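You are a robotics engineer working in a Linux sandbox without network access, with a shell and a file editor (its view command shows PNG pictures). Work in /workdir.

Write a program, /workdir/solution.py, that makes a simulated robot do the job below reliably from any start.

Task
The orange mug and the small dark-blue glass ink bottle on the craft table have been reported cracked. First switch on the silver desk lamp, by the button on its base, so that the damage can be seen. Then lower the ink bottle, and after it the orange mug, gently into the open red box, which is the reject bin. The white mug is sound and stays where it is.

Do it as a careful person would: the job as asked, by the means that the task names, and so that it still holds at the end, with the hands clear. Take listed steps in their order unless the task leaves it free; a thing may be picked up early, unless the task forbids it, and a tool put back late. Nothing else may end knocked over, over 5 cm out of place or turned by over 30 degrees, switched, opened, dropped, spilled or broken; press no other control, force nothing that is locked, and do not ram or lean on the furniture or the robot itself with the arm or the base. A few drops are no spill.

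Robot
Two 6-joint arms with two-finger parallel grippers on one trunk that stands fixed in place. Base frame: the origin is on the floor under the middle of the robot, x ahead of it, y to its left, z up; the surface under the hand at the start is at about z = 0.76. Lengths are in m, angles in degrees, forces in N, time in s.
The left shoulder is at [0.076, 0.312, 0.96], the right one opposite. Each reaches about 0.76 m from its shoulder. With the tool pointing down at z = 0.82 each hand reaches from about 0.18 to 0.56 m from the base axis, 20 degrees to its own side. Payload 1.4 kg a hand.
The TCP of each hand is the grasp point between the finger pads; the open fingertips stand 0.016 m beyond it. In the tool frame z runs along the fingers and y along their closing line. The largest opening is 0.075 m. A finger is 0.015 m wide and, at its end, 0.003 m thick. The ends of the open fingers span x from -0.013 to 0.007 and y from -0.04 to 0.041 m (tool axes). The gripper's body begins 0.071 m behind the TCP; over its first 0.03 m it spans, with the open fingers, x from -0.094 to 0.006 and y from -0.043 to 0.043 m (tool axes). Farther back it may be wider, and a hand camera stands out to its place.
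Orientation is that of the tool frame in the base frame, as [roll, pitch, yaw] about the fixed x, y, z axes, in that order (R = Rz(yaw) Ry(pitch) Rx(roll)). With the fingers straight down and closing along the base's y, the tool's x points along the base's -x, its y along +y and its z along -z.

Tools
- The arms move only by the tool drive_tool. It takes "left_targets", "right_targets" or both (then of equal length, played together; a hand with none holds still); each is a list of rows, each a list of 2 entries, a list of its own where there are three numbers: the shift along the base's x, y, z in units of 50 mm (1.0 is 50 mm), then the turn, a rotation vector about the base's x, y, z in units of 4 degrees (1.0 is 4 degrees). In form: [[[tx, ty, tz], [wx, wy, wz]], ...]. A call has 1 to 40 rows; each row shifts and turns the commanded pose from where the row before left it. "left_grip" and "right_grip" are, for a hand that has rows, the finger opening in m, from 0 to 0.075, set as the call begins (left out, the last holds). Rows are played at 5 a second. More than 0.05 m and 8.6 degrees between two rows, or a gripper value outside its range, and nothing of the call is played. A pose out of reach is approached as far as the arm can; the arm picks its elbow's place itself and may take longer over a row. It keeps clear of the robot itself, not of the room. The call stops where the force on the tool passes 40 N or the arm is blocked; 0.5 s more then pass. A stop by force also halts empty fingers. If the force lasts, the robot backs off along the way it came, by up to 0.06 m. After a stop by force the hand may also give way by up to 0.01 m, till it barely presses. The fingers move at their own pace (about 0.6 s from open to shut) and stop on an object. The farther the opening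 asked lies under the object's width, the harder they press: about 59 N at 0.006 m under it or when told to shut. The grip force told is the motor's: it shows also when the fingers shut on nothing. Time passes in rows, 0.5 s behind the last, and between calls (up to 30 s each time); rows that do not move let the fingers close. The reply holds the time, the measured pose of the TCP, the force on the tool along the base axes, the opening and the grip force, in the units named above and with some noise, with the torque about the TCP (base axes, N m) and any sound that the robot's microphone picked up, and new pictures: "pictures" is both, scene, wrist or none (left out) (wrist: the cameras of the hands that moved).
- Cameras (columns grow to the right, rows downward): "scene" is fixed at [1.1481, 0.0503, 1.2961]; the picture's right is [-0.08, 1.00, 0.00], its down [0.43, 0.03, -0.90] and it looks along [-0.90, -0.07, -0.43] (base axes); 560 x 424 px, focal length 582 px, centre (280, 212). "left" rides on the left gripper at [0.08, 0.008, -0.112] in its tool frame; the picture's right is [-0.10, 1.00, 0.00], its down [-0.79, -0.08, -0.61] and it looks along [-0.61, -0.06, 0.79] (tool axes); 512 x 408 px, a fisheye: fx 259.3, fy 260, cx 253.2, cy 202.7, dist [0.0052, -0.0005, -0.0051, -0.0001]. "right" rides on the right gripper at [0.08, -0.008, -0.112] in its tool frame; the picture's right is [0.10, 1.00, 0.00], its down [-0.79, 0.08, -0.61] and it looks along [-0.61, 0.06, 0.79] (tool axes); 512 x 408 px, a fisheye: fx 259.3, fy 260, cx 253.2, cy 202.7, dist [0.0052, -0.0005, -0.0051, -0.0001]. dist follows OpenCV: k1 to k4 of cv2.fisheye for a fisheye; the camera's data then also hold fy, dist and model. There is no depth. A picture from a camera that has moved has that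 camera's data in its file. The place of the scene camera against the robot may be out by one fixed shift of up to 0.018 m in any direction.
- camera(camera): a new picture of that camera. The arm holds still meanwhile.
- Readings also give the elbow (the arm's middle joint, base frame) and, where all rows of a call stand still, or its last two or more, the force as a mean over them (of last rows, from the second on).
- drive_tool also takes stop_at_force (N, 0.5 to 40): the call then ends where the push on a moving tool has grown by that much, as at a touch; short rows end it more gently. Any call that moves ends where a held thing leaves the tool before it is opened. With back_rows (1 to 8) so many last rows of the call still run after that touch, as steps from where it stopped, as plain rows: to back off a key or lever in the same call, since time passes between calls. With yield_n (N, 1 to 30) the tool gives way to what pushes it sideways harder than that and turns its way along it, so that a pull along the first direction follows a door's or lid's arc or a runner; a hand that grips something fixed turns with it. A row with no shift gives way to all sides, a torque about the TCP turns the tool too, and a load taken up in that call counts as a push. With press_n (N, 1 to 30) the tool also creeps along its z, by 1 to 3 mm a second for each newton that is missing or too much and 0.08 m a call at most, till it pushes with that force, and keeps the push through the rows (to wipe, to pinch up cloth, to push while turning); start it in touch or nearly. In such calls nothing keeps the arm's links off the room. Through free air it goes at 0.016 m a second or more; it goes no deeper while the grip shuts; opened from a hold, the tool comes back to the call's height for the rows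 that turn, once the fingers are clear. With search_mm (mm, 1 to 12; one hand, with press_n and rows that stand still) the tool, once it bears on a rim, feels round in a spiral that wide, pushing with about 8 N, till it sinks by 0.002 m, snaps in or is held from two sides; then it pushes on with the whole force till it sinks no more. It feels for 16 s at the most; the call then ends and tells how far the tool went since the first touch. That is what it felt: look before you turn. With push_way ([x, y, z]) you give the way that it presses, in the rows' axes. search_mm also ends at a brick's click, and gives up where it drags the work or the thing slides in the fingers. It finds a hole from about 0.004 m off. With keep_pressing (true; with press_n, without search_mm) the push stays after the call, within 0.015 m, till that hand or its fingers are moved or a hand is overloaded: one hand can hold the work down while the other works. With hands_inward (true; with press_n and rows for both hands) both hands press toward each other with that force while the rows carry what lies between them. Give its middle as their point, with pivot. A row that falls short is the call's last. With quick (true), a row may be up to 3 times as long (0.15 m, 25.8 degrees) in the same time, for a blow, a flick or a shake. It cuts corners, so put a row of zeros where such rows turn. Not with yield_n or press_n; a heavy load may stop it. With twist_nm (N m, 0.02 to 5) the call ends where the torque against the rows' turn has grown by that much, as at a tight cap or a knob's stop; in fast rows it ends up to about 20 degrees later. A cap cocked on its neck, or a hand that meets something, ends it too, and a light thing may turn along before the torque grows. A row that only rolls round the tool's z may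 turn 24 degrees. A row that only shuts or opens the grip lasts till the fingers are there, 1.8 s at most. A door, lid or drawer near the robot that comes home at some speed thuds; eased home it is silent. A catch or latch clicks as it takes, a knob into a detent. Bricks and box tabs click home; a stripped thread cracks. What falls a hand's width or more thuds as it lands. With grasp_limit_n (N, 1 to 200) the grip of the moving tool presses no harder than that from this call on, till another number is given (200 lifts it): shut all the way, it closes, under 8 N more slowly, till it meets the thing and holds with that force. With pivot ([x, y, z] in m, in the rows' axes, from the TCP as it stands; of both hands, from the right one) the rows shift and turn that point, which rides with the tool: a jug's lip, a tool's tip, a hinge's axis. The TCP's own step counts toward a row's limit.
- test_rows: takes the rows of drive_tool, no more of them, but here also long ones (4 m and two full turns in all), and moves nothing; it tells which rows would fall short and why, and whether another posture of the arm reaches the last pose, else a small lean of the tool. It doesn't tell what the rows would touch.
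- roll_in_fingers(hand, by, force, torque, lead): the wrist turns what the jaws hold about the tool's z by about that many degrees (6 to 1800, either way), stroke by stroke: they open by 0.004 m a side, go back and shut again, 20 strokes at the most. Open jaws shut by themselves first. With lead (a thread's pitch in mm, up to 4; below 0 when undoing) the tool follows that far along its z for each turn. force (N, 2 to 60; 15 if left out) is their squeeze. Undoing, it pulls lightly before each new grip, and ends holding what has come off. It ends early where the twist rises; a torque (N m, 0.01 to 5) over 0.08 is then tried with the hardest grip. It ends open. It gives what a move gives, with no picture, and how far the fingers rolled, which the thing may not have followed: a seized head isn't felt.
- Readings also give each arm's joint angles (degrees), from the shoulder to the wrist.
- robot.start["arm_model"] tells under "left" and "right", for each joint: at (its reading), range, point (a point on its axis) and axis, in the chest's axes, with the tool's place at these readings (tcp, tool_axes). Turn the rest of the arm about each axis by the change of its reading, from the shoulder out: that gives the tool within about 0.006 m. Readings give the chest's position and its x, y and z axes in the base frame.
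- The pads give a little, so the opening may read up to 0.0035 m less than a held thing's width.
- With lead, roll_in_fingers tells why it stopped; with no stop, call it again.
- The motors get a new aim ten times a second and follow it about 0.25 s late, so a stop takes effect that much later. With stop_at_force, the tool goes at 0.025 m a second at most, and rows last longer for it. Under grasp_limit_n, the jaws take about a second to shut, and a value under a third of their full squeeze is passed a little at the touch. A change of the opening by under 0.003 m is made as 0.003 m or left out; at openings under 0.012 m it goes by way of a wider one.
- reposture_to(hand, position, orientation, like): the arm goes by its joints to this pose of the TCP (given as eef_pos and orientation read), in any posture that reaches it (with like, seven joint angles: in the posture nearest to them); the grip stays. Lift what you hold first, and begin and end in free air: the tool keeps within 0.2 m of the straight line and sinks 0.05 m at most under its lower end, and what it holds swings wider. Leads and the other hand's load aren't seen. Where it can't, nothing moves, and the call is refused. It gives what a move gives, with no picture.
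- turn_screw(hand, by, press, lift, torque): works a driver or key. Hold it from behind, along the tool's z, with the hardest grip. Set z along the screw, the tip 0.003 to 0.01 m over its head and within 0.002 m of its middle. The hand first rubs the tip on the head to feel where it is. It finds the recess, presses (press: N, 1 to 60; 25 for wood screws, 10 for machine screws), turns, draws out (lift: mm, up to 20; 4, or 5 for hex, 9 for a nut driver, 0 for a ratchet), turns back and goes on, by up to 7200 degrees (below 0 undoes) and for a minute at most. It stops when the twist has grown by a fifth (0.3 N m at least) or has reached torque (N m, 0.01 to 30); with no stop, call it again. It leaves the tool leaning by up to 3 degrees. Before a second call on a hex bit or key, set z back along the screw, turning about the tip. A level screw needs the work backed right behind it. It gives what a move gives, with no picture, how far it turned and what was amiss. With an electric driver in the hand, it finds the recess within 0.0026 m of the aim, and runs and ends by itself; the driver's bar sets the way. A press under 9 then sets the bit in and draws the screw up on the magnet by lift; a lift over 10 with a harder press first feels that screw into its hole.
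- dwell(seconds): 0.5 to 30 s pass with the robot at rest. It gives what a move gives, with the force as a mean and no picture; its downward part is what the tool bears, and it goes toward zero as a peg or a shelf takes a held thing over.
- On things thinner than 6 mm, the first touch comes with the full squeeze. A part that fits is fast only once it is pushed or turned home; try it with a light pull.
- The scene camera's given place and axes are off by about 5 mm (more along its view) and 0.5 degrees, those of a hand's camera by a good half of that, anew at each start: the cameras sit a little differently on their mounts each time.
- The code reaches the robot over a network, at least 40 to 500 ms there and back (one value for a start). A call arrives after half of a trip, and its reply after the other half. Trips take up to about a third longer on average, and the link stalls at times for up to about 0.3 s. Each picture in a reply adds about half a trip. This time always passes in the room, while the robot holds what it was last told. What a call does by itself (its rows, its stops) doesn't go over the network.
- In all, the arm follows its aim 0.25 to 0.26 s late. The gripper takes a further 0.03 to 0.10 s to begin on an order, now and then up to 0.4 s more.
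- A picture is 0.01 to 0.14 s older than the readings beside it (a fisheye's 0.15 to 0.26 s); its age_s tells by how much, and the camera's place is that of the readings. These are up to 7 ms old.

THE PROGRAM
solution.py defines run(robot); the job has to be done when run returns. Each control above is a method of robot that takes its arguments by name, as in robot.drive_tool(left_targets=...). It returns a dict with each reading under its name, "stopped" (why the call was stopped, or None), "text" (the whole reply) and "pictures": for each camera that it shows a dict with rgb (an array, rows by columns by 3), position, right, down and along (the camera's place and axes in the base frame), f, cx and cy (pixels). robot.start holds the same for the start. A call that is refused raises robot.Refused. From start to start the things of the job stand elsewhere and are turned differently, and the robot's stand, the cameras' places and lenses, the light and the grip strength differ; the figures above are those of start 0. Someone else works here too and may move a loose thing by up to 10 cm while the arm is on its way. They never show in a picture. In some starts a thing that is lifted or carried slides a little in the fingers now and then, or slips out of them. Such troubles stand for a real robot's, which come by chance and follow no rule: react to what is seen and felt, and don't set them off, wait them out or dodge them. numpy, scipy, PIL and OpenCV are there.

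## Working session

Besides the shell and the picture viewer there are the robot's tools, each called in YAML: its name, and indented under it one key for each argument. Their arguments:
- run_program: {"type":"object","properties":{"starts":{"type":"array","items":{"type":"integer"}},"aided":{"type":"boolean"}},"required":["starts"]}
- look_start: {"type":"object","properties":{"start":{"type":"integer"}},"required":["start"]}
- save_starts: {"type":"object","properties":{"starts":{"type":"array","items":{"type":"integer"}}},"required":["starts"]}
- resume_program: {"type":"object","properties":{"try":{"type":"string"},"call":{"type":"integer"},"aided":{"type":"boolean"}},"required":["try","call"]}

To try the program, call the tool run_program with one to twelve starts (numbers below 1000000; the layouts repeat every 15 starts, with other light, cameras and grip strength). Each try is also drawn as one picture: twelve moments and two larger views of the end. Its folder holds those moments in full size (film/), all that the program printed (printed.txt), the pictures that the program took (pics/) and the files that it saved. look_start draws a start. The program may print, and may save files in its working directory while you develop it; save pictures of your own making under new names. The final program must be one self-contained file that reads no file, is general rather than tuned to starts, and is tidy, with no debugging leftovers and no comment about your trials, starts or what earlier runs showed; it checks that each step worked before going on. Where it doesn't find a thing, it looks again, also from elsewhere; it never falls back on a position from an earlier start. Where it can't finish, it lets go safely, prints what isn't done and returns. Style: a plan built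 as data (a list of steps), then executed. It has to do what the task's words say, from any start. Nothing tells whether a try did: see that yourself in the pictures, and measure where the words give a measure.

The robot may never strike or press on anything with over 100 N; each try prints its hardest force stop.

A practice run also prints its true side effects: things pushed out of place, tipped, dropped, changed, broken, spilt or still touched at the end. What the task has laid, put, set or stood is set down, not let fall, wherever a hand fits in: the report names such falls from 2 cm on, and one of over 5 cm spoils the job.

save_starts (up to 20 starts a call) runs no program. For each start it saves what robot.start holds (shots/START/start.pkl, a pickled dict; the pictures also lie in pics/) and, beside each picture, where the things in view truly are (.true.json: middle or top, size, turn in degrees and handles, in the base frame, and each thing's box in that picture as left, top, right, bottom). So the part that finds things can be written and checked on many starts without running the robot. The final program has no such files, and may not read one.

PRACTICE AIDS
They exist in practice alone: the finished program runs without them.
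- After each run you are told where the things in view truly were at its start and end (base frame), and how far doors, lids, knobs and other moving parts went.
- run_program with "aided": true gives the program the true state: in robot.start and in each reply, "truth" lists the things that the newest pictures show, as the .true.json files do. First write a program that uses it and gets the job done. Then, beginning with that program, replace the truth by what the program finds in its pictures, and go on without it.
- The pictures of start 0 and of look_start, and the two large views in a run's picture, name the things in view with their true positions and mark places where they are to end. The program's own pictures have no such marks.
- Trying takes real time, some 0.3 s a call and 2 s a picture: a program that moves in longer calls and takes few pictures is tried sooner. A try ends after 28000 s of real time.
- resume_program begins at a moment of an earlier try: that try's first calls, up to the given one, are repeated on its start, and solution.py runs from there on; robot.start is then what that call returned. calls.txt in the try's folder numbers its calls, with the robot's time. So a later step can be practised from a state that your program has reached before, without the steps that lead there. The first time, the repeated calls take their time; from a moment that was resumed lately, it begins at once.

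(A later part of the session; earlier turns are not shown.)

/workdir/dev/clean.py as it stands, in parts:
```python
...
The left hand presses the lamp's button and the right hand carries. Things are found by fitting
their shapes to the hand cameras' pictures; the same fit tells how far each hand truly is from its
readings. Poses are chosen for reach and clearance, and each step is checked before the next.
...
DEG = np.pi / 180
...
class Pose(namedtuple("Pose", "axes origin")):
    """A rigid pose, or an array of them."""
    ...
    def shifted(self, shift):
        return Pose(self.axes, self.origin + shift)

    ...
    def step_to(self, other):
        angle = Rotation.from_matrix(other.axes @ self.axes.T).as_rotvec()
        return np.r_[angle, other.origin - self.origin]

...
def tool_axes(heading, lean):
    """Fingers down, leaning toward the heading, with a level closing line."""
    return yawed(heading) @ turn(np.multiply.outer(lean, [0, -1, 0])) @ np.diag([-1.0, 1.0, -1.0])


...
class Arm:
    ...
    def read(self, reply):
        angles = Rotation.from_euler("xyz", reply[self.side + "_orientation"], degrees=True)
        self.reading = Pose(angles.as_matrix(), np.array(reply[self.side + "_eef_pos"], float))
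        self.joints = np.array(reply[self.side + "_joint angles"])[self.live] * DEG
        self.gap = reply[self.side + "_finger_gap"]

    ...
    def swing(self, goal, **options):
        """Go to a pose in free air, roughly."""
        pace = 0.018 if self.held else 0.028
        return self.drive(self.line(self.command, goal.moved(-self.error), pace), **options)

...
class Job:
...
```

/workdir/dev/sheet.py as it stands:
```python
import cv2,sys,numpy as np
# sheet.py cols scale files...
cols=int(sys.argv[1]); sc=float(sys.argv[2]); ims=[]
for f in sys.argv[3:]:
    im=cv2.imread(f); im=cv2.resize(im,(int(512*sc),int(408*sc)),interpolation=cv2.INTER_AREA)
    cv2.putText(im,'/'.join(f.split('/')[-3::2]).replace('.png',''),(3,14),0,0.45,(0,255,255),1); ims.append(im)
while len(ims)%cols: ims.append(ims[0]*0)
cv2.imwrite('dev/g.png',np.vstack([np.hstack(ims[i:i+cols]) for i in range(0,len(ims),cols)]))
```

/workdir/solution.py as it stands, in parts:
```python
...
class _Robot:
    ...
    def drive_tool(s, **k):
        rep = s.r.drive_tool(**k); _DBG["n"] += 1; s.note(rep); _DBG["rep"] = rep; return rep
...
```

run_program:
  starts: [0,3]
  aided: true

```text
start 0: the program ran to its end; ended at 64 s after 35 calls; force stops 4, the hardest at 44 N; side effects: desk lamp switch is still touched; picture: runs/008_start0/film.png
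truly, at the start (base frame, m): desk lamp switch middle [0.453, 0.227, 0.782], slid to -0.0 (shut 0.0, open 0.002); blue ink bottle middle [0.42, 0.06, 0.794], turned -90.0 degrees; open gift box middle [0.466, -0.138, 0.8], turned 173.0 degrees; gift mug middle [0.523, 0.052, 0.805], turned -167.0 degrees; transfer mug middle [0.499, -0.34, 0.805], turned 0.0 degrees; roll of washi tape middle [0.65, -0.28, 0.767], turned -90.0 degrees; roll of washi tape middle [0.65, -0.18, 0.767], turned -90.0 degrees; roll of washi tape middle [0.68, -0.23, 0.767], turned -90.0 degrees; memo pad middle [0.69, -0.4, 0.764], turned -91.0 degrees; lid middle [0.42, 0.06, 0.823], turned -90.0 degrees; desk lamp middle [0.5, 0.299, 0.988], turned -180.0 degrees; marker pen middle [0.64, -0.04, 0.769], turned -82.0 degrees; memo pad middle [0.7, -0.51, 0.764], turned -94.0 degrees
truly, at the end (base frame, m): desk lamp switch middle [0.453, 0.228, 0.781], slid to 0.0007 (shut 0.0, open 0.002); blue ink bottle middle [0.42, 0.06, 0.794], turned -90.0 degrees; open gift box middle [0.466, -0.138, 0.8], turned 173.0 degrees; gift mug middle [0.523, 0.052, 0.805], turned -167.0 degrees; desk lamp middle [0.5, 0.299, 0.988], turned 180.0 degrees; lid middle [0.42, 0.06, 0.823], turned -90.0 degrees; invitation box middle [0.685, 0.25, 0.766], turned -93.0 degrees; glue stick middle [0.66, 0.08, 0.808], turned -90.0 degrees; invitation box middle [0.7, 0.42, 0.766], turned -91.0 degrees; marker pen middle [0.64, -0.04, 0.769], turned -82.0 degrees; pencil middle [0.685, -0.04, 0.764], turned -95.0 degrees; leather coaster middle [0.8, 0.12, 0.762], turned -90.0 degrees; transfer mug middle [0.499, -0.34, 0.805], turned 0.0 degrees; leather coaster middle [0.805, 0.005, 0.762], turned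 -90.0 degrees; roll of washi tape middle [0.65, -0.18, 0.767], turned -90.0 degrees; craft sponge middle [0.82, 0.46, 0.776]
truly, parts that move: desk lamp switch slides from 0 (shut) to 2 (open) mm: -0 at the start, -0 to 2 on the way, 0.7 at the end
1.2, 2.9] q3 128  stopped in row 7 (left hand): the force on the tool passed its limit at 44 
  PRESS 12 tip-button [19.6 56.9  0.7] lag [0. 0. 0. 0. 0. 0.] F [-2.1  1.2  2.9] M [-0.07  0.01 -0.02] tau [-0.3  -0.73  0.11  0.18 -0.02  0.03]
#25   LOOK l err [-1.2 -2.6 -1.6] [ 2. -1.  4.] lamp(0,8,6) 0.3s
#26 t=42.9 l run<<module><_run_code at [0.451 0.227 0.793] off [-1.1 -1.7 -7.1] gap 0.0 F [-3.8, 2.0, 22.3] q3 129  the hand fell short
  PRESS 15 tip-button [ 6.7 -6.6 -7.1] lag [0. 0. 0. 0. 0. 0.] F [-3.39  2.22 22.8 ] M [-0.17 -0.16 -0.08] tau [-0.54 -8.11 -4.75 -1.69 -0.4  -0.03]
#27 t=45.7 l run<<module><_run_code at [0.459 0.224 0.799] off [ 6.9 -3.9 -1.1] gap 0.0 F [-1.2, 0.4, 3.0] q3 128  stopped in row 11 (left hand): the force on the tool passed its limit at 43
  PRESS 18 tip-button [15.2 -9.1 -0.8] lag [0. 0. 0. 0. 0. 0.] F [-1.2  0.4  3. ] M [-0.05 -0.01 -0.06] tau [-0.01 -0.96 -0.34 -0.07 -0.12 -0.01]
#28 t=52.0 l run<<module><_run_code at [0.449 0.226 0.788] off [ -2.5  -2.1 -12.2] gap 0.0 F [-2.3, 0.7, 28.9] q3 128  the hand fell short
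  PRESS 21 tip-button [  5.1  -6.8 -12.3] lag [0. 0. 0. 0. 0. 0.] F [-2.66  0.92 28.55] M [-0.1  -0.26 -0.04] tau [ -0.12 -10.46  -6.57  -2.46  -0.59  -0.03]
#29 t=54.3 l run<<module><_run_code at [0.461 0.223 0.797] off [ 8.8 -4.8 -3. ] gap 0.0 F [0.5, 1.2, 2.2] q3 128  stopped in row 9 (left hand): the force on the tool passed its limit at 41 
  PRESS 24 tip-button [17.2 -9.9 -2.7] lag [0. 0. 0. 0. 0. 0.] F [0.5 1.2 2.2] M [-0.04 -0.01  0.  ] tau [-0.52 -0.92 -0.76 -0.33  0.13 -0.04]
#30   LOOK l err [-1.2 -2.9 -1.6] [ 2. -1.  3.] lamp(-0,8,6) 0.2s
#31 t=59.3 l run<<module><_run_code at [0.458 0.226 0.792] off [ 6.1 -2.6 -8.3] gap 0.0 F [0.9, -1.1, 13.2] q3 128  the hand fell short heard: click
  PRESS 12 tip-button [14.8 -7.9 -8.2] lag [0. 0. 0. 0. 0. 0.] F [ 1.48 -1.04 13.79] M [-0.01 -0.07  0.01] tau [ 0.29 -5.62 -4.44 -1.89 -0.38 -0.01]
#32   LOOK l err [-1.2 -2.9 -1.6] [ 2. -1.  3.] 0.2s
#33 t=61.5 l run<<module><_run_code at [0.457 0.226 0.791] off [ 5.1 -2.6 -9. ] gap 0.0 F [2.6, -1.9, 13.5] q3 128  
  PRESS 0 tip-button [13.8 -7.9 -8.9] lag [-0.19 -0.79  0.68  1.82 -0.2   0.02] F [ 3.2  -1.86 13.1 ] M [-0.01 -0.08  0.06] tau [ 0.44 -5.67 -5.   -2.22 -0.41  0.02]
#34   LOOK l err [-1.2 -2.9 -1.6] [ 2. -1.  3.] 0.2s
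#35 t=63.5 l glide<run<<module> at [0.453 0.226 0.799] off [  1.4  -2.1 -27.9] gap 0.0 F [-4.6, 0.4, 2.2] q3 129  stopped in row 5 (left hand): the force on the tool passed its limit at 40

start 3: the program crashed; ended at 13 s after 9 calls; force stops 0; side effects: desk lamp was pushed out of place; picture: runs/008_start3/film.png
truly, at the start (base frame, m): desk lamp switch middle [0.403, 0.227, 0.782], slid to -0.0 (shut 0.0, open 0.002); blue ink bottle middle [0.37, 0.06, 0.794], turned -90.0 degrees; open gift box middle [0.354, -0.178, 0.8], turned -7.0 degrees; gift mug middle [0.488, 0.023, 0.805], turned 89.0 degrees; lid middle [0.37, 0.06, 0.823], turned -90.0 degrees; desk lamp middle [0.45, 0.299, 0.988], turned -180.0 degrees; transfer mug middle [0.449, -0.34, 0.805], turned 0.0 degrees; marker pen middle [0.59, -0.04, 0.769], turned -82.0 degrees; roll of washi tape middle [0.6, -0.18, 0.767], turned -90.0 degrees
truly, at the end (base frame, m): desk lamp switch middle [0.412, 0.154, 0.782], slid to -0.0 (shut 0.0, open 0.002); blue ink bottle middle [0.37, 0.06, 0.794], turned -90.0 degrees; open gift box middle [0.354, -0.178, 0.8], turned -7.0 degrees; gift mug middle [0.488, 0.023, 0.805], turned 89.0 degrees; lid middle [0.37, 0.06, 0.823], turned -90.0 degrees; marker pen middle [0.59, -0.04, 0.769], turned -82.0 degrees; glue stick middle [0.61, 0.08, 0.808], turned -90.0 degrees; pencil middle [0.635, -0.04, 0.764], turned -95.0 degrees; roll of washi tape middle [0.6, -0.18, 0.767], turned -90.0 degrees; desk lamp middle [0.409, 0.24, 0.988], turned -145.0 degrees; roll of washi tape middle [0.63, -0.23, 0.767], turned -90.0 degrees; roll of washi tape middle [0.6, -0.28, 0.767], turned -90.0 degrees; leather coaster middle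 [0.755, 0.005, 0.762], turned -90.0 degrees; leather coaster middle [0.75, -0.11, 0.762], turned -90.0 degrees; transfer mug middle [0.449, -0.34, 0.805], turned 0.0 degrees; invitation box middle [0.635, 0.25, 0.766], turned -93.0 degrees
truly, parts that move: desk lamp switch slides from 0 (shut) to 2 (open) mm: -0 at the start, -0 to -0 on the way, -0 at the end
#3 t=2.1 r swing<travel<lookout at [ 0.229 -0.189  1.051] off [-1.4  1.   1. ] gap 0.075 F [1.4, 3.2, 3.0] q3 100  
#4   LOOK r err [-4.3 -1.1  0.1] [-0.  1.  3.] bottle(17,10,-0) box(1,5,-3) 0.6s
#5 t=4.9 r swing<travel<lookout at [ 0.329 -0.083  1.03 ] off [-0.9 -3.4  0. ] gap 0.075 F [-1.3, -1.5, -1.7] q3 92  
#6   LOOK r err [-5.3 -1.2  2.8] [ 3. -0.  2.] bottle(-2,11,0) box(0,8,1) mug(0,12,-84) 0.4s
#7 t=7.6 r swing<travel<lookout at [ 0.233 -0.189  1.05 ] off [2.6 1.1 0.5] gap 0.075 F [0.7, 1.0, 2.5] q3 103  
#8   LOOK r err [-5.5 -1.5  4. ] [-0. -0.  2.] bottle(-3,12,-0) box(1,9,1) lamp(115,-417,-91) 0.6s
      plan [ 0.59  -0.176  0.8  ] heading 20 lean 40 room -15131 0.0s
#9 t=12.5 l swing<travel<home_in at [ 0.484 -0.042  0.936] off [-31.3  66.6  15.7] gap 0.0 F [-5.7, 6.6, -2.0] q3 23  the hand fell short
Traceback (most recent call last):
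  File "solution.py", line 1186, in run
    goal = job.home_in(arm, "lamp", lambda: choose_press(scene, arm), [(0.12, 0.1, 0.025), (0.06, 0.02, 0.01), (0.025, 0.0, 0.003)], 0.0)
  File "solution.py", line 943, in home_in
    self.travel(arm, goal.shifted(offset), grip=gap)
    ~~~~~~~~~~~^^^^^^^^^^^^^^^^^^^^^^^^^^^^^^^^^^^^^
  File "solution.py", line 891, in travel
    raise Trouble(f"the {arm.side} hand was stopped on its way: {stop}")
<run_path>.Trouble: the left hand was stopped on its way: the hand fell short
```

```bash
cd /workdir && cut -c1-230 runs/008_start0/printed.txt | sed -n 8,40p; ls runs/008_start3/pics/*.png; python3 dev/sheet.py 3 1 runs/008_start3/pics/00[3-9]_right.png runs/008_start3/pics/01*_right.png runs/008_start3/pics/000_left.png runs/008_start3/pics/000_scene.png runs/008_start3/pics/000_right.png
```

```text
#10 t=14.0 r swing<travel<lookout at [ 0.326 -0.083  1.029] off [-3.7 -3.  -0.9] gap 0.075 F [-2.7, -2.9, -1.5] q3 87  
#11   LOOK r err [ 1.5 -2.   0.2] [-1. -1.  5.] bottle(8,-8,0) box(8,-9,0) lamp(9,-7,3) mug(8,-9,176) 0.3s
      plan [0.455 0.221 0.8  ] heading -31 lean 40 room 21 0.0s
#12 t=17.9 l swing<travel<home_in at [0.358 0.244 0.923] off [1.2 3.1 3.4] gap 0.0 F [0.6, 0.4, 2.6] q3 137  
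#13   LOOK l err [-1.3 -2.5 -1.7] [ 0. -0.  4.] bottle(6,-4,-0) box(6,-6,1) lamp(5,-2,1) mug(5,-6,-14) 0.3s
      plan [0.452 0.228 0.8  ] heading -31 lean 40 room 20 0.0s
#14 t=20.3 l swing<travel<home_in at [0.428 0.233 0.861] off [-3.7  1.5  0.8] gap 0.0 F [-3.6, 0.4, 1.0] q3 129  
#15   LOOK l err [-1.4 -2.4 -1.7] [ 1. -0.  5.] bottle(6,-4,0) box(6,-6,1) lamp(5,-2,1) mug(6,-6,-42) 0.3s
      plan [0.452 0.228 0.8  ] heading -31 lean 40 room 20 0.0s
#16 t=23.2 l glide<settle<home_in at [0.452 0.228 0.826] off [-0.3  0.   0.9] gap 0.0 F [-4.0, 0.2, 0.6] q3 127  
#17   LOOK l err [-1.3 -2.4 -1.6] [ 2. -1.  6.] bottle(6,-4,-0) lamp(5,-2,1) mug(6,-8,148) 0.4s
      plan [0.452 0.228 0.8  ] heading -31 lean 40 room 20 0.0s
#18 t=25.7 l glide<run<<module> at [0.451 0.228 0.801] off [-1.1 -0.4  2.9] gap 0.0 F [-0.9, 0.6, 4.8] q3 129   heard: click
per N [ 0.    0.27  0.19  0.61  0.13 -0.  ] lever [ 0.     0.378  0.268  0.106  0.022 -0.   ]
#19 t=27.3 l run<<module><_run_code at [0.451 0.228 0.801] off [-1.1 -0.4  0.9] gap 0.0 F [-1.0, 1.1, 4.9] q3 129  
  PRESS 0 tip-button [-1.  -0.3  0.9] lag [ 0.08  1.33  0.19 -0.58  0.15  0.18] F [-0.94  0.79  4.39] M [-0.01  0.12 -0.03] tau [-0.21 -1.36 -0.65 -0.11 -0.03  0.01]
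#20   LOOK l err [-1.2 -2.4 -1.6] [ 2. -1.  6.] lamp(-12,-0,67) 0.3s
#21 t=29.9 l run<<module><_run_code at [0.45  0.228 0.799] off [-1.7 -0.1 -0.9] gap 0.0 F [-1.8, 1.0, 6.8] q3 129  
  PRESS 3 tip-button [14.7 59.5 -0.9] lag [0.13 1.97 0.54 1.64 0.55 0.05] F [-3.01  0.71  6.94] M [-0.01  0.   -0.08] tau [ 0.02 -2.09 -0.62 -0.05 -0.18 -0.02]
#22 t=31.9 l run<<module><_run_code at [0.45  0.228 0.798] off [-2.   0.3 -1.4] gap 0.0 F [-3.6, 0.3, 9.2] q3 129  the hand fell short
  PRESS 6 tip-button [14.4 60.  -1.5] lag [0. 0. 0. 0. 0. 0.] F [-3.17  1.11  9.95] M [ 0.01 -0.07 -0.02] tau [-0.19 -3.24 -1.4  -0.38 -0.12 -0.02]
#23 t=35.4 l run<<module><_run_code at [0.447 0.228 0.792] off [-4.8  0.3 -7.3] gap 0.0 F [-8.8, 2.1, 27.2] q3 128  the hand fell short
  PRESS 9 tip-button [11.1 59.9 -7.5] lag [0. 0. 0. 0. 0. 0.] F [-8.08  3.14 26.91] M [-0.06 -0.27 -0.08] tau [-0.56 -8.81 -3.85 -1.02 -0.41 -0.04]
#24 t=37.5 l run<<module><_run_code at [0.455 0.226 0.8  ] off [ 3.2 -2.3  0.6] gap 0.0 F [-2.1, 1.2, 2.9] q3 128  stopped in row 7 (left hand): the force on the tool passed its limit at 44 
  PRESS 12 tip-button [19.6 56.9  0.7] lag [0. 0. 0. 0. 0. 0.] F [-2.1  1.2  2.9] M [-0.07  0.01 -0.02] tau [-0.3  -0.73  0.11  0.18 -0.02  0.03]
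#25   LOOK l err [-1.2 -2.6 -1.6] [ 2. -1.  4.] lamp(0,8,6) 0.3s
#26 t=42.9 l run<<module><_run_code at [0.451 0.227 0.793] off [-1.1 -1.7 -7.1] gap 0.0 F [-3.8, 2.0, 22.3] q3 129  the hand fell short
  PRESS 15 tip-button [ 6.7 -6.6 -7.1] lag [0. 0. 0. 0. 0. 0.] F [-3.39  2.22 22.8 ] M [-0.17 -0.16 -0.08] tau [-0.54 -8.11 -4.75 -1.69 -0.4  -0.03]
#27 t=45.7 l run<<module><_run_code at [0.459 0.224 0.799] off [ 6.9 -3.9 -1.1] gap 0.0 F [-1.2, 0.4, 3.0] q3 128  stopped in row 11 (left hand): the force on the tool passed its limit at 43
  PRESS 18 tip-button [15.2 -9.1 -0.8] lag [0. 0. 0. 0. 0. 0.] F [-1.2  0.4  3. ] M [-0.05 -0.01 -0.06] tau [-0.01 -0.96 -0.34 -0.07 -0.12 -0.01]
#28 t=52.0 l run<<module><_run_code at [0.449 0.226 0.788] off [ -2.5  -2.1 -12.2] gap 0.0 F [-2.3, 0.7, 28.9] q3 128  the hand fell short
  PRESS 21 tip-button [  5.1  -6.8 -12.3] lag [0. 0. 0. 0. 0. 0.] F [-2.66  0.92 28.55] M [-0.1  -0.26 -0.04] tau [ -0.12 -10.46  -6.57  -2.46  -0.59  -0.03]
#29 t=54.3 l run<<module><_run_code at [0.461 0.223 0.797] off [ 8.8 -4.8 -3. ] gap 0.0 F [0.5, 1.2, 2.2] q3 128  stopped in row 9 (left hand): the force on the tool passed its limit at 41 
runs/008_start3/pics/000_left.png
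runs/008_start3/pics/000_right.png
runs/008_start3/pics/000_scene.png
runs/008_start3/pics/001_left.png
runs/008_start3/pics/002_right.png
runs/008_start3/pics/004_right.png
runs/008_start3/pics/006_right.png
runs/008_start3/pics/009_right.png[ WARN:0@0.030] global loadsave.cpp:275 findDecoder imread_('runs/008_start3/pics/01*_right.png'): can't open/read file: check file path/integrity
Traceback (most recent call last):
  File "/workdir/dev/sheet.py", line 5, in <module>
    im=cv2.imread(f); im=cv2.resize(im,(int(512*sc),int(408*sc)),interpolation=cv2.INTER_AREA)
                         ~~~~~~~~~~^^^^^^^^^^^^^^^^^^^^^^^^^^^^^^^^^^^^^^^^^^^^^^^^^^^^^^^^^^^
cv2.error: OpenCV(4.12.0) /io/opencv/modules/imgproc/src/resize.cpp:4208: error: (-215:Assertion failed) !ssize.empty() in function 'resize'
```

View /workdir/dev/g.png

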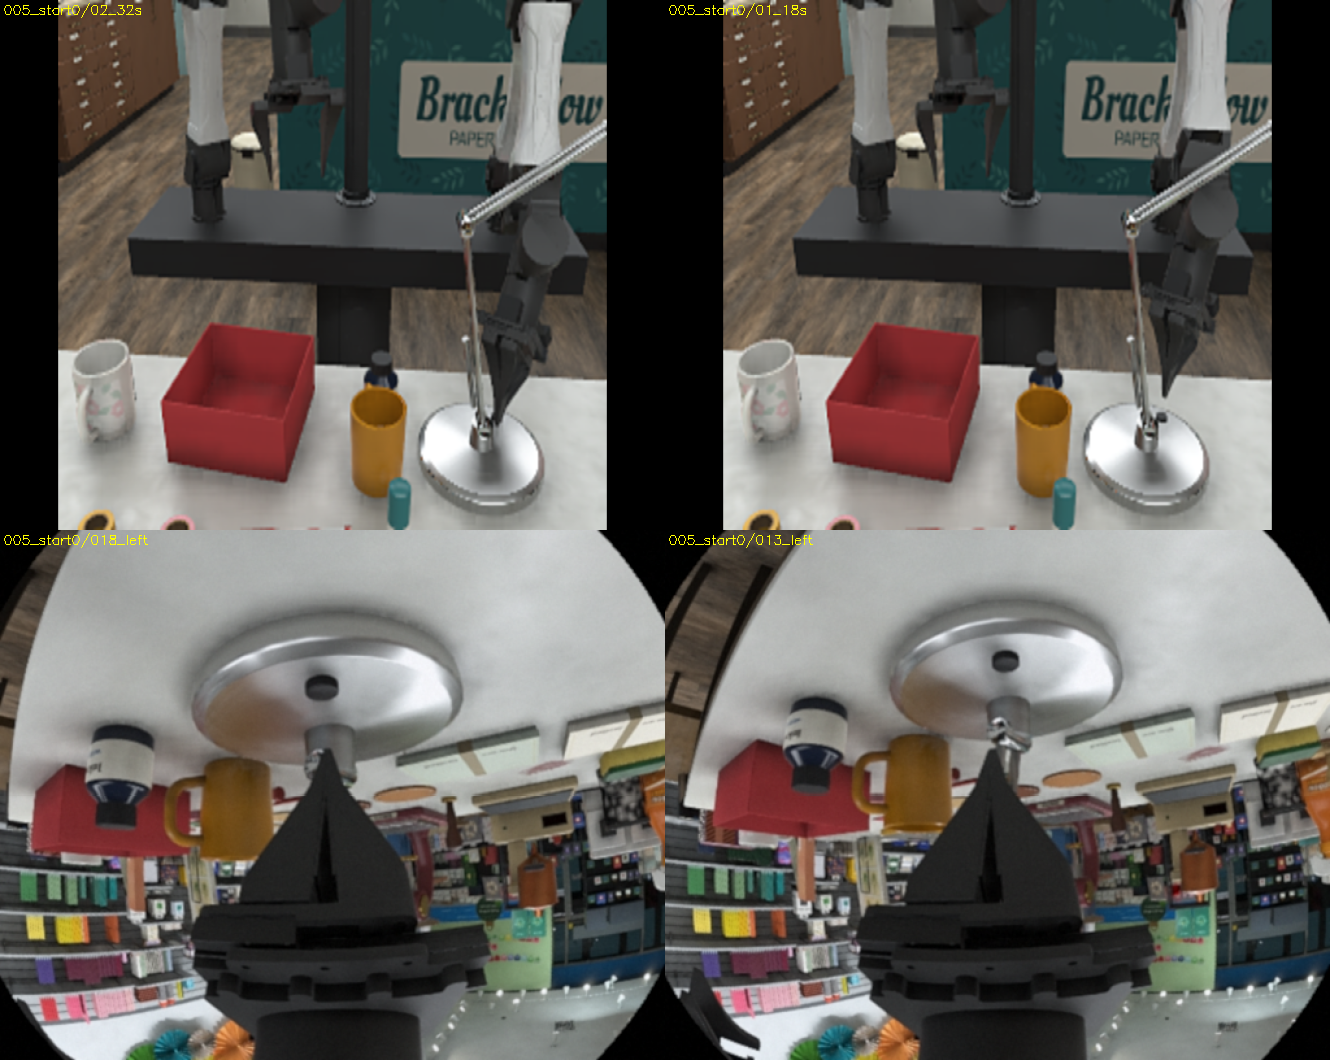

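```bash
cd /workdir && python3 dev/sheet.py 3 1 runs/008_start3/pics/00[469]_right.png runs/008_start3/pics/000_left.png runs/005_start0/pics/019_left.png runs/005_start0/pics/027_left.png $(ls runs/005_start0/pics/*_left.png | tail -3); ls runs/005_start0/pics/*_left.png
```

```text
runs/005_start0/pics/000_left.png
runs/005_start0/pics/001_left.png
runs/005_start0/pics/011_left.png
runs/005_start0/pics/013_left.png
runs/005_start0/pics/018_left.png
runs/005_start0/pics/019_left.png
runs/005_start0/pics/027_left.png
runs/005_start0/pics/029_left.png
runs/005_start0/pics/032_left.png
runs/005_start0/pics/034_left.png
runs/005_start0/pics/035_left.png
runs/005_start0/pics/042_left.png
```

View /workdir/dev/g.png

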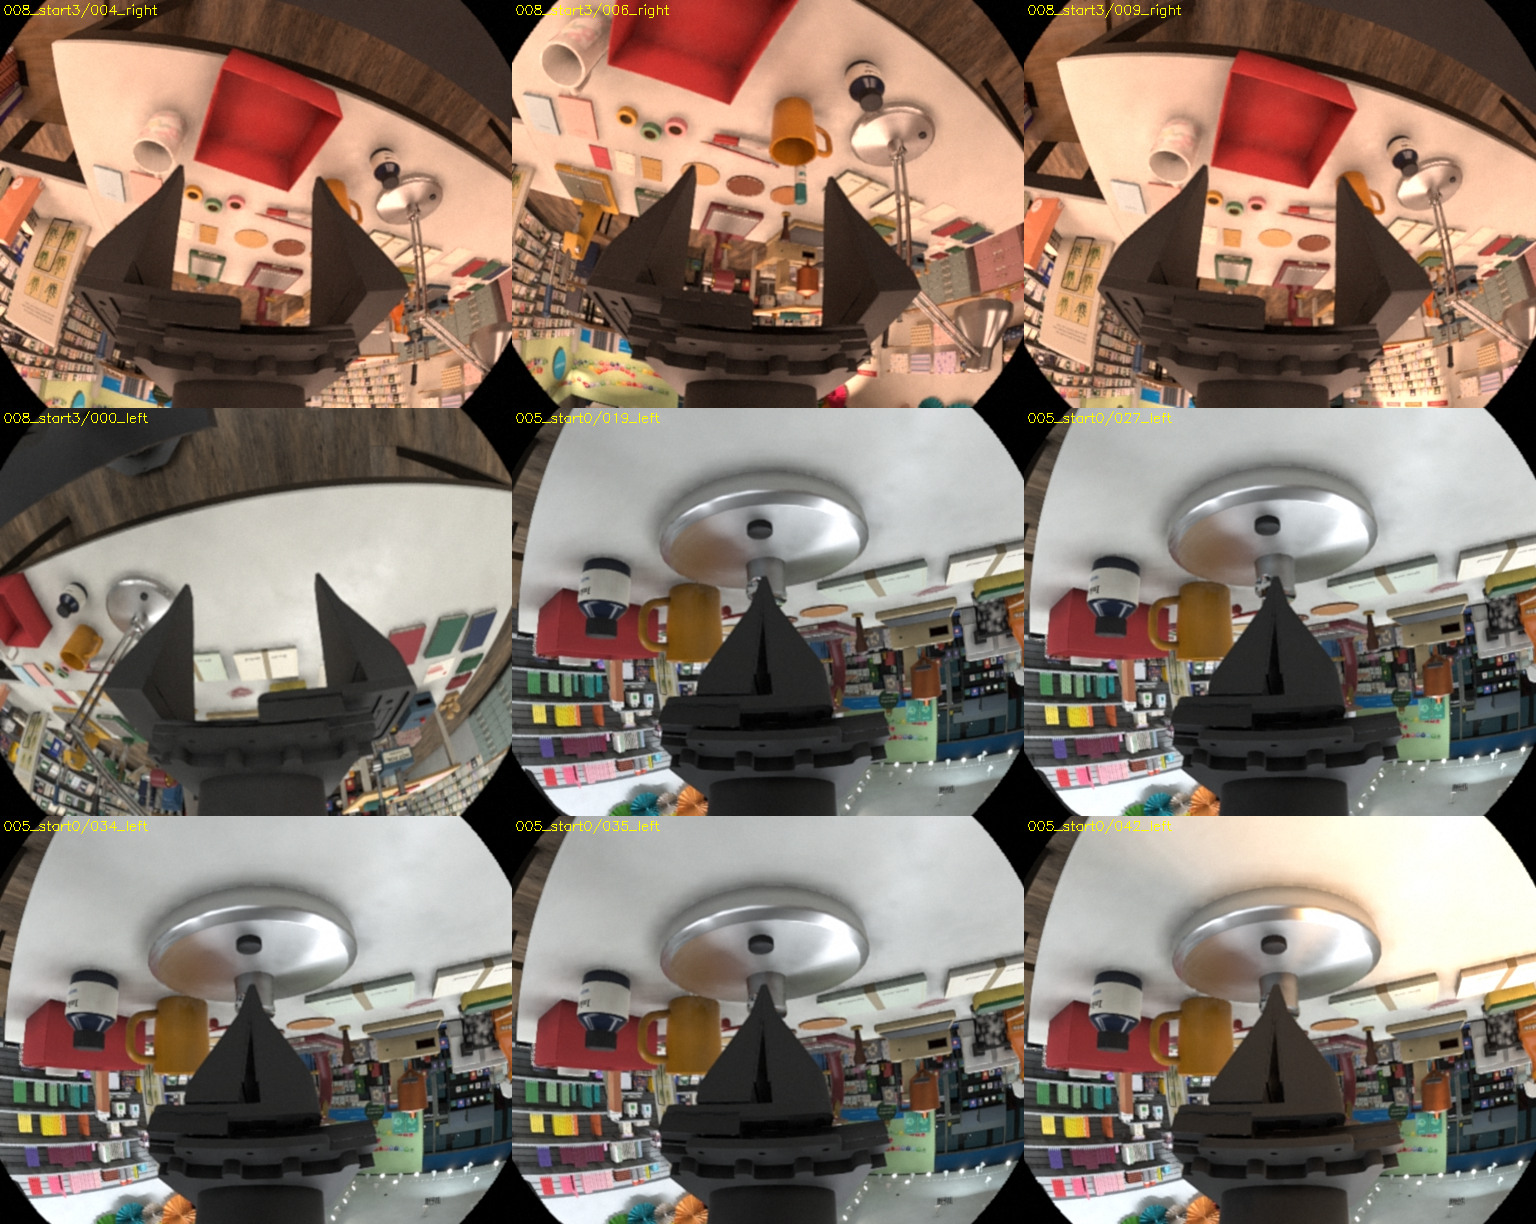

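```bash
cd /workdir && cat > dev/exp_sync.py <<'EOF'

def run(robot):
    job = Job(robot); arm = job.right
    def show(tag, r=None):
        print(tag, 'read', arm.reading.origin.round(4), 'cmd-read', (arm.reading.step_to(arm.command) * np.r_[[1 / DEG] * 3, [1000] * 3]).round(1), (r or {}).get('stopped'))
    def raw(rows, **k):
        r = robot.drive_tool(right_targets=[[list(np.array(x) / 0.05), [0, 0, 0]] for x in rows], **k); arm.read(r); arm.command = arm.command.shifted(np.sum(rows, axis=0)); return r
    arm.swing(Pose(tool_axes(0., 0.2), np.array([0.5, -0.25, 1.0]))); show('start')
    r = raw([[0.02, 0, 0]] * 10 + [[0, 0, 0]] * 2); show('beyond', r); print(r['text'][:600]); print([k for k in r if k != 'pictures'])
    arm.command = arm.reading
    r = raw([[0, 0, 0]] * 3); show('still', r)
    r = raw([[-0.02, 0, 0]] * 5 + [[0, 0, 0]] * 2); show('back', r)
    r = raw([[0.01, 0, 0]] * 3 + [[0, 0, 0]] * 2); show('fwd', r)
    r = raw([[-0.01, 0, 0]] * 3 + [[0, 0, 0]] * 2); show('back', r)
    for k in range(2):
        p = arm.reading
        r = robot.reposture_to(hand='right', position=p.origin.tolist(), orientation=Rotation.from_matrix(p.axes).as_euler('xyz', degrees=True).tolist(), like=list(r['right_joint angles']))
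        arm.read(r); arm.command = p; show('reposture', r); print(r['clock'])
        r = raw([[0.01, 0, 0]] * 3 + [[0, 0, 0]] * 2); show('fwd', r)
        r = raw([[-0.01, 0, 0]] * 3 + [[0, 0, 0]] * 2); show('back', r)
    for k in range(3):
        r = raw([[0.005, 0, 0]] * 8, stop_at_force=1); show('stop', r); arm.command = arm.reading
        r = raw([[0.01, 0, 0]] * 3 + [[0, 0, 0]] * 2); show('fwd', r)
        r = raw([[-0.01, 0, 0]] * 4 + [[0, 0, 0]] * 2); show('back', r)
EOF
cat dev/clean.py dev/exp_sync.py > solution.py
```

```text
(no output)
```

run_program:
  starts: [0]
  aided: true

```text
start 0: the program ran to its end; ended at 33 s after 21 calls; force stops 0; side effects: none; picture: runs/009_start0/film.png
truly, at the start (base frame, m): desk lamp switch middle [0.453, 0.227, 0.782], slid to -0.0 (shut 0.0, open 0.002); blue ink bottle middle [0.42, 0.06, 0.794], turned -90.0 degrees; open gift box middle [0.466, -0.138, 0.8], turned 173.0 degrees; gift mug middle [0.523, 0.052, 0.805], turned -167.0 degrees; transfer mug middle [0.499, -0.34, 0.805], turned 0.0 degrees; roll of washi tape middle [0.65, -0.28, 0.767], turned -90.0 degrees; roll of washi tape middle [0.65, -0.18, 0.767], turned -90.0 degrees; roll of washi tape middle [0.68, -0.23, 0.767], turned -90.0 degrees; memo pad middle [0.69, -0.4, 0.764], turned -91.0 degrees; lid middle [0.42, 0.06, 0.823], turned -90.0 degrees; desk lamp middle [0.5, 0.299, 0.988], turned -180.0 degrees; marker pen middle [0.64, -0.04, 0.769], turned -82.0 degrees; memo pad middle [0.7, -0.51, 0.764], turned -94.0 degrees
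truly, at the end (base frame, m): desk lamp switch middle [0.453, 0.227, 0.782], slid to -0.0 (shut 0.0, open 0.002); blue ink bottle middle [0.42, 0.06, 0.794], turned -90.0 degrees; open gift box middle [0.466, -0.138, 0.8], turned 173.0 degrees; gift mug middle [0.523, 0.052, 0.805], turned -167.0 degrees; transfer mug middle [0.499, -0.34, 0.805], turned 0.0 degrees; lid middle [0.42, 0.06, 0.823], turned -90.0 degrees; roll of washi tape middle [0.65, -0.28, 0.767], turned -90.0 degrees; roll of washi tape middle [0.65, -0.18, 0.767], turned -90.0 degrees; desk lamp middle [0.5, 0.299, 0.988], turned -180.0 degrees; roll of washi tape middle [0.68, -0.23, 0.767], turned -90.0 degrees; marker pen middle [0.64, -0.04, 0.769], turned -82.0 degrees; memo pad middle [0.69, -0.4, 0.764], turned -91.0 degrees; pencil middle [0.685, -0.04, 0.764], turned -95.0 degrees
truly, parts that move: desk lamp switch slides from 0 (shut) to 2 (open) mm: -0 at the start, -0 to -0 on the way, -0 at the end
ck', 'left_eef_pos', 'left_orientation', 'left_force', 'left_wrist_torque', 'left_finger_gap', 'left_grasp_force', 'left_joint angles', 'left_elbow', 'right_eef_pos', 'right_orientation', 'right_force', 'right_wrist_torque', 'right_finger_gap', 'right_grasp_force', 'right_joint angles', 'right_elbow', 'right hand out of reach, approached as far as the arm can', "right joints allow a turn about the tool's z of", 'chest position', 'chest axes', 'truth']
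still read [ 0.5022 -0.2497  1.003 ] cmd-read [ 0.   0.   0.  -0.1 -0.1 -0.1] None
back read [ 0.4039 -0.2515  0.9983] cmd-read [ 0.1 -0.7 -0.2 -1.8  1.7  4.6] None
fwd read [ 0.4319 -0.2495  1.    ] cmd-read [ 0.   0.   0.   0.2 -0.3  2.9] None
back read [ 0.4033 -0.2513  0.9976] cmd-read [ 0.1 -0.9 -0.2 -1.2  1.5  5.3] None
reposture read [ 0.4034 -0.2514  0.9976] cmd-read [-0.1 -0.   0.1 -0.1  0.1  0. ] None
10.8
fwd read [ 0.433  -0.2499  0.9989] cmd-read [-0.1  0.4  0.1  0.3 -1.4 -1.3] None
back read [ 0.4034 -0.2524  0.9963] cmd-read [ 0.  -0.5 -0.1 -0.1  1.1  1.3] None
reposture read [ 0.4035 -0.2525  0.9962] cmd-read [ 0.   0.   0.  -0.1  0.1  0.1] None
15.1
fwd read [ 0.4313 -0.2512  0.9975] cmd-read [-0.   0.4  0.1  2.1 -1.2 -1.2] None
back read [ 0.4034 -0.2531  0.9951] cmd-read [ 0.1 -0.5 -0.1  0.   0.7  1.2] None
stop read [ 0.4043 -0.2532  0.9951] cmd-read [ 0.1 -0.4  0.  39.1  0.8  1.2] stopped in row 2 (right hand): the force on the tool changed by as much as was asked; the commanded pose now lies on the row's line, as far along as the tool got
fwd read [ 0.4325 -0.2522  0.9975] cmd-read [-0.   0.5  0.2  1.8 -1.  -2.4] None
back read [ 0.3948 -0.2535  0.9944] cmd-read [ 0.  -0.4 -0.1 -0.5  0.3  0.7] None
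stop read [ 0.3949 -0.2536  0.9945] cmd-read [ 0.  -0.3 -0.1 39.4  0.4  0.6] stopped in row 2 (right hand): the force on the tool changed by as much as was asked; the commanded pose now lies on the row's line, as far along as the tool got
fwd read [ 0.4241 -0.2517  0.9974] cmd-read [-0.1  1.   0.1  0.8 -1.9 -2.9] None
back read [ 0.3858 -0.253   0.9939] cmd-read [-0.   0.1 -0.1 -0.9 -0.6  0.6] None
stop read [ 0.3863 -0.253   0.9948] cmd-read [-0.   0.1 -0.1 38.6 -0.6 -0.3] stopped in row 2 (right hand): the force on the tool changed by as much as was asked; the commanded pose now lies on the row's line, as far along as the tool got
fwd read [ 0.4138 -0.2519  0.9969] cmd-read [-0.1  0.9  0.1  2.5 -1.1 -2.1] None
back read [ 0.3755 -0.2533  0.9951] cmd-read [ 0.   0.  -0.2  0.8  0.3 -0.3] None
```

```bash
cd /workdir && head -24 runs/009_start0/printed.txt | cut -c1-400
```

```text
start read [ 0.4992 -0.2505  1.0018] cmd-read [-0.3  0.  -0.1  0.8  0.5 -1.8] None
beyond read [ 0.5021 -0.2498  1.0029] cmd-read [-3.000e-01  3.000e-01 -1.000e-01  1.979e+02 -2.000e-01 -2.900e+00] None
clock: 3.1
left_eef_pos: [0.2517, 0.4716, 1.0285]
left_orientation: [179.2, -0.2, -179.8]
left_force: [0.7, 0.0, 0.4]
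left_wrist_torque: [0.0, 0.0, 0.02]
left_finger_gap: 0.075
left_grasp_force: 0.0
left_joint angles: [-35.6, 4.8, 0.0, 88.5, 86.4, 90.7, -35.5]
left_elbow: [0.094, 0.3251, 1.223]
right_eef_pos: [0.5021, -0.2498, 1.0029]
right_orientation: [179.7, 11.8, -180.0]
right_force: [-10.3, -1.4, -4.6]
right_wrist_torque: [0.03, -0.03, -0.01]
right_finger_gap: 0.075
right_grasp_force: 0.1
right_joint angles: [6.2, 45.4, 0.0, 34.6, 88.3, 91.0, 6.1]
right_elbow: [0.2668, -0.2769, 1.145]
rig
['stopped', 'text', 'clock', 'left_eef_pos', 'left_orientation', 'left_force', 'left_wrist_torque', 'left_finger_gap', 'left_grasp_force', 'left_joint angles', 'left_elbow', 'right_eef_pos', 'right_orientation', 'right_force', 'right_wrist_torque', 'right_finger_gap', 'right_grasp_force', 'right_joint angles', 'right_elbow', 'right hand out of reach, approached as far as the arm can', "right joint
still read [ 0.5022 -0.2497  1.003 ] cmd-read [ 0.   0.   0.  -0.1 -0.1 -0.1] None
back read [ 0.4039 -0.2515  0.9983] cmd-read [ 0.1 -0.7 -0.2 -1.8  1.7  4.6] None
fwd read [ 0.4319 -0.2495  1.    ] cmd-read [ 0.   0.   0.   0.2 -0.3  2.9] None
```

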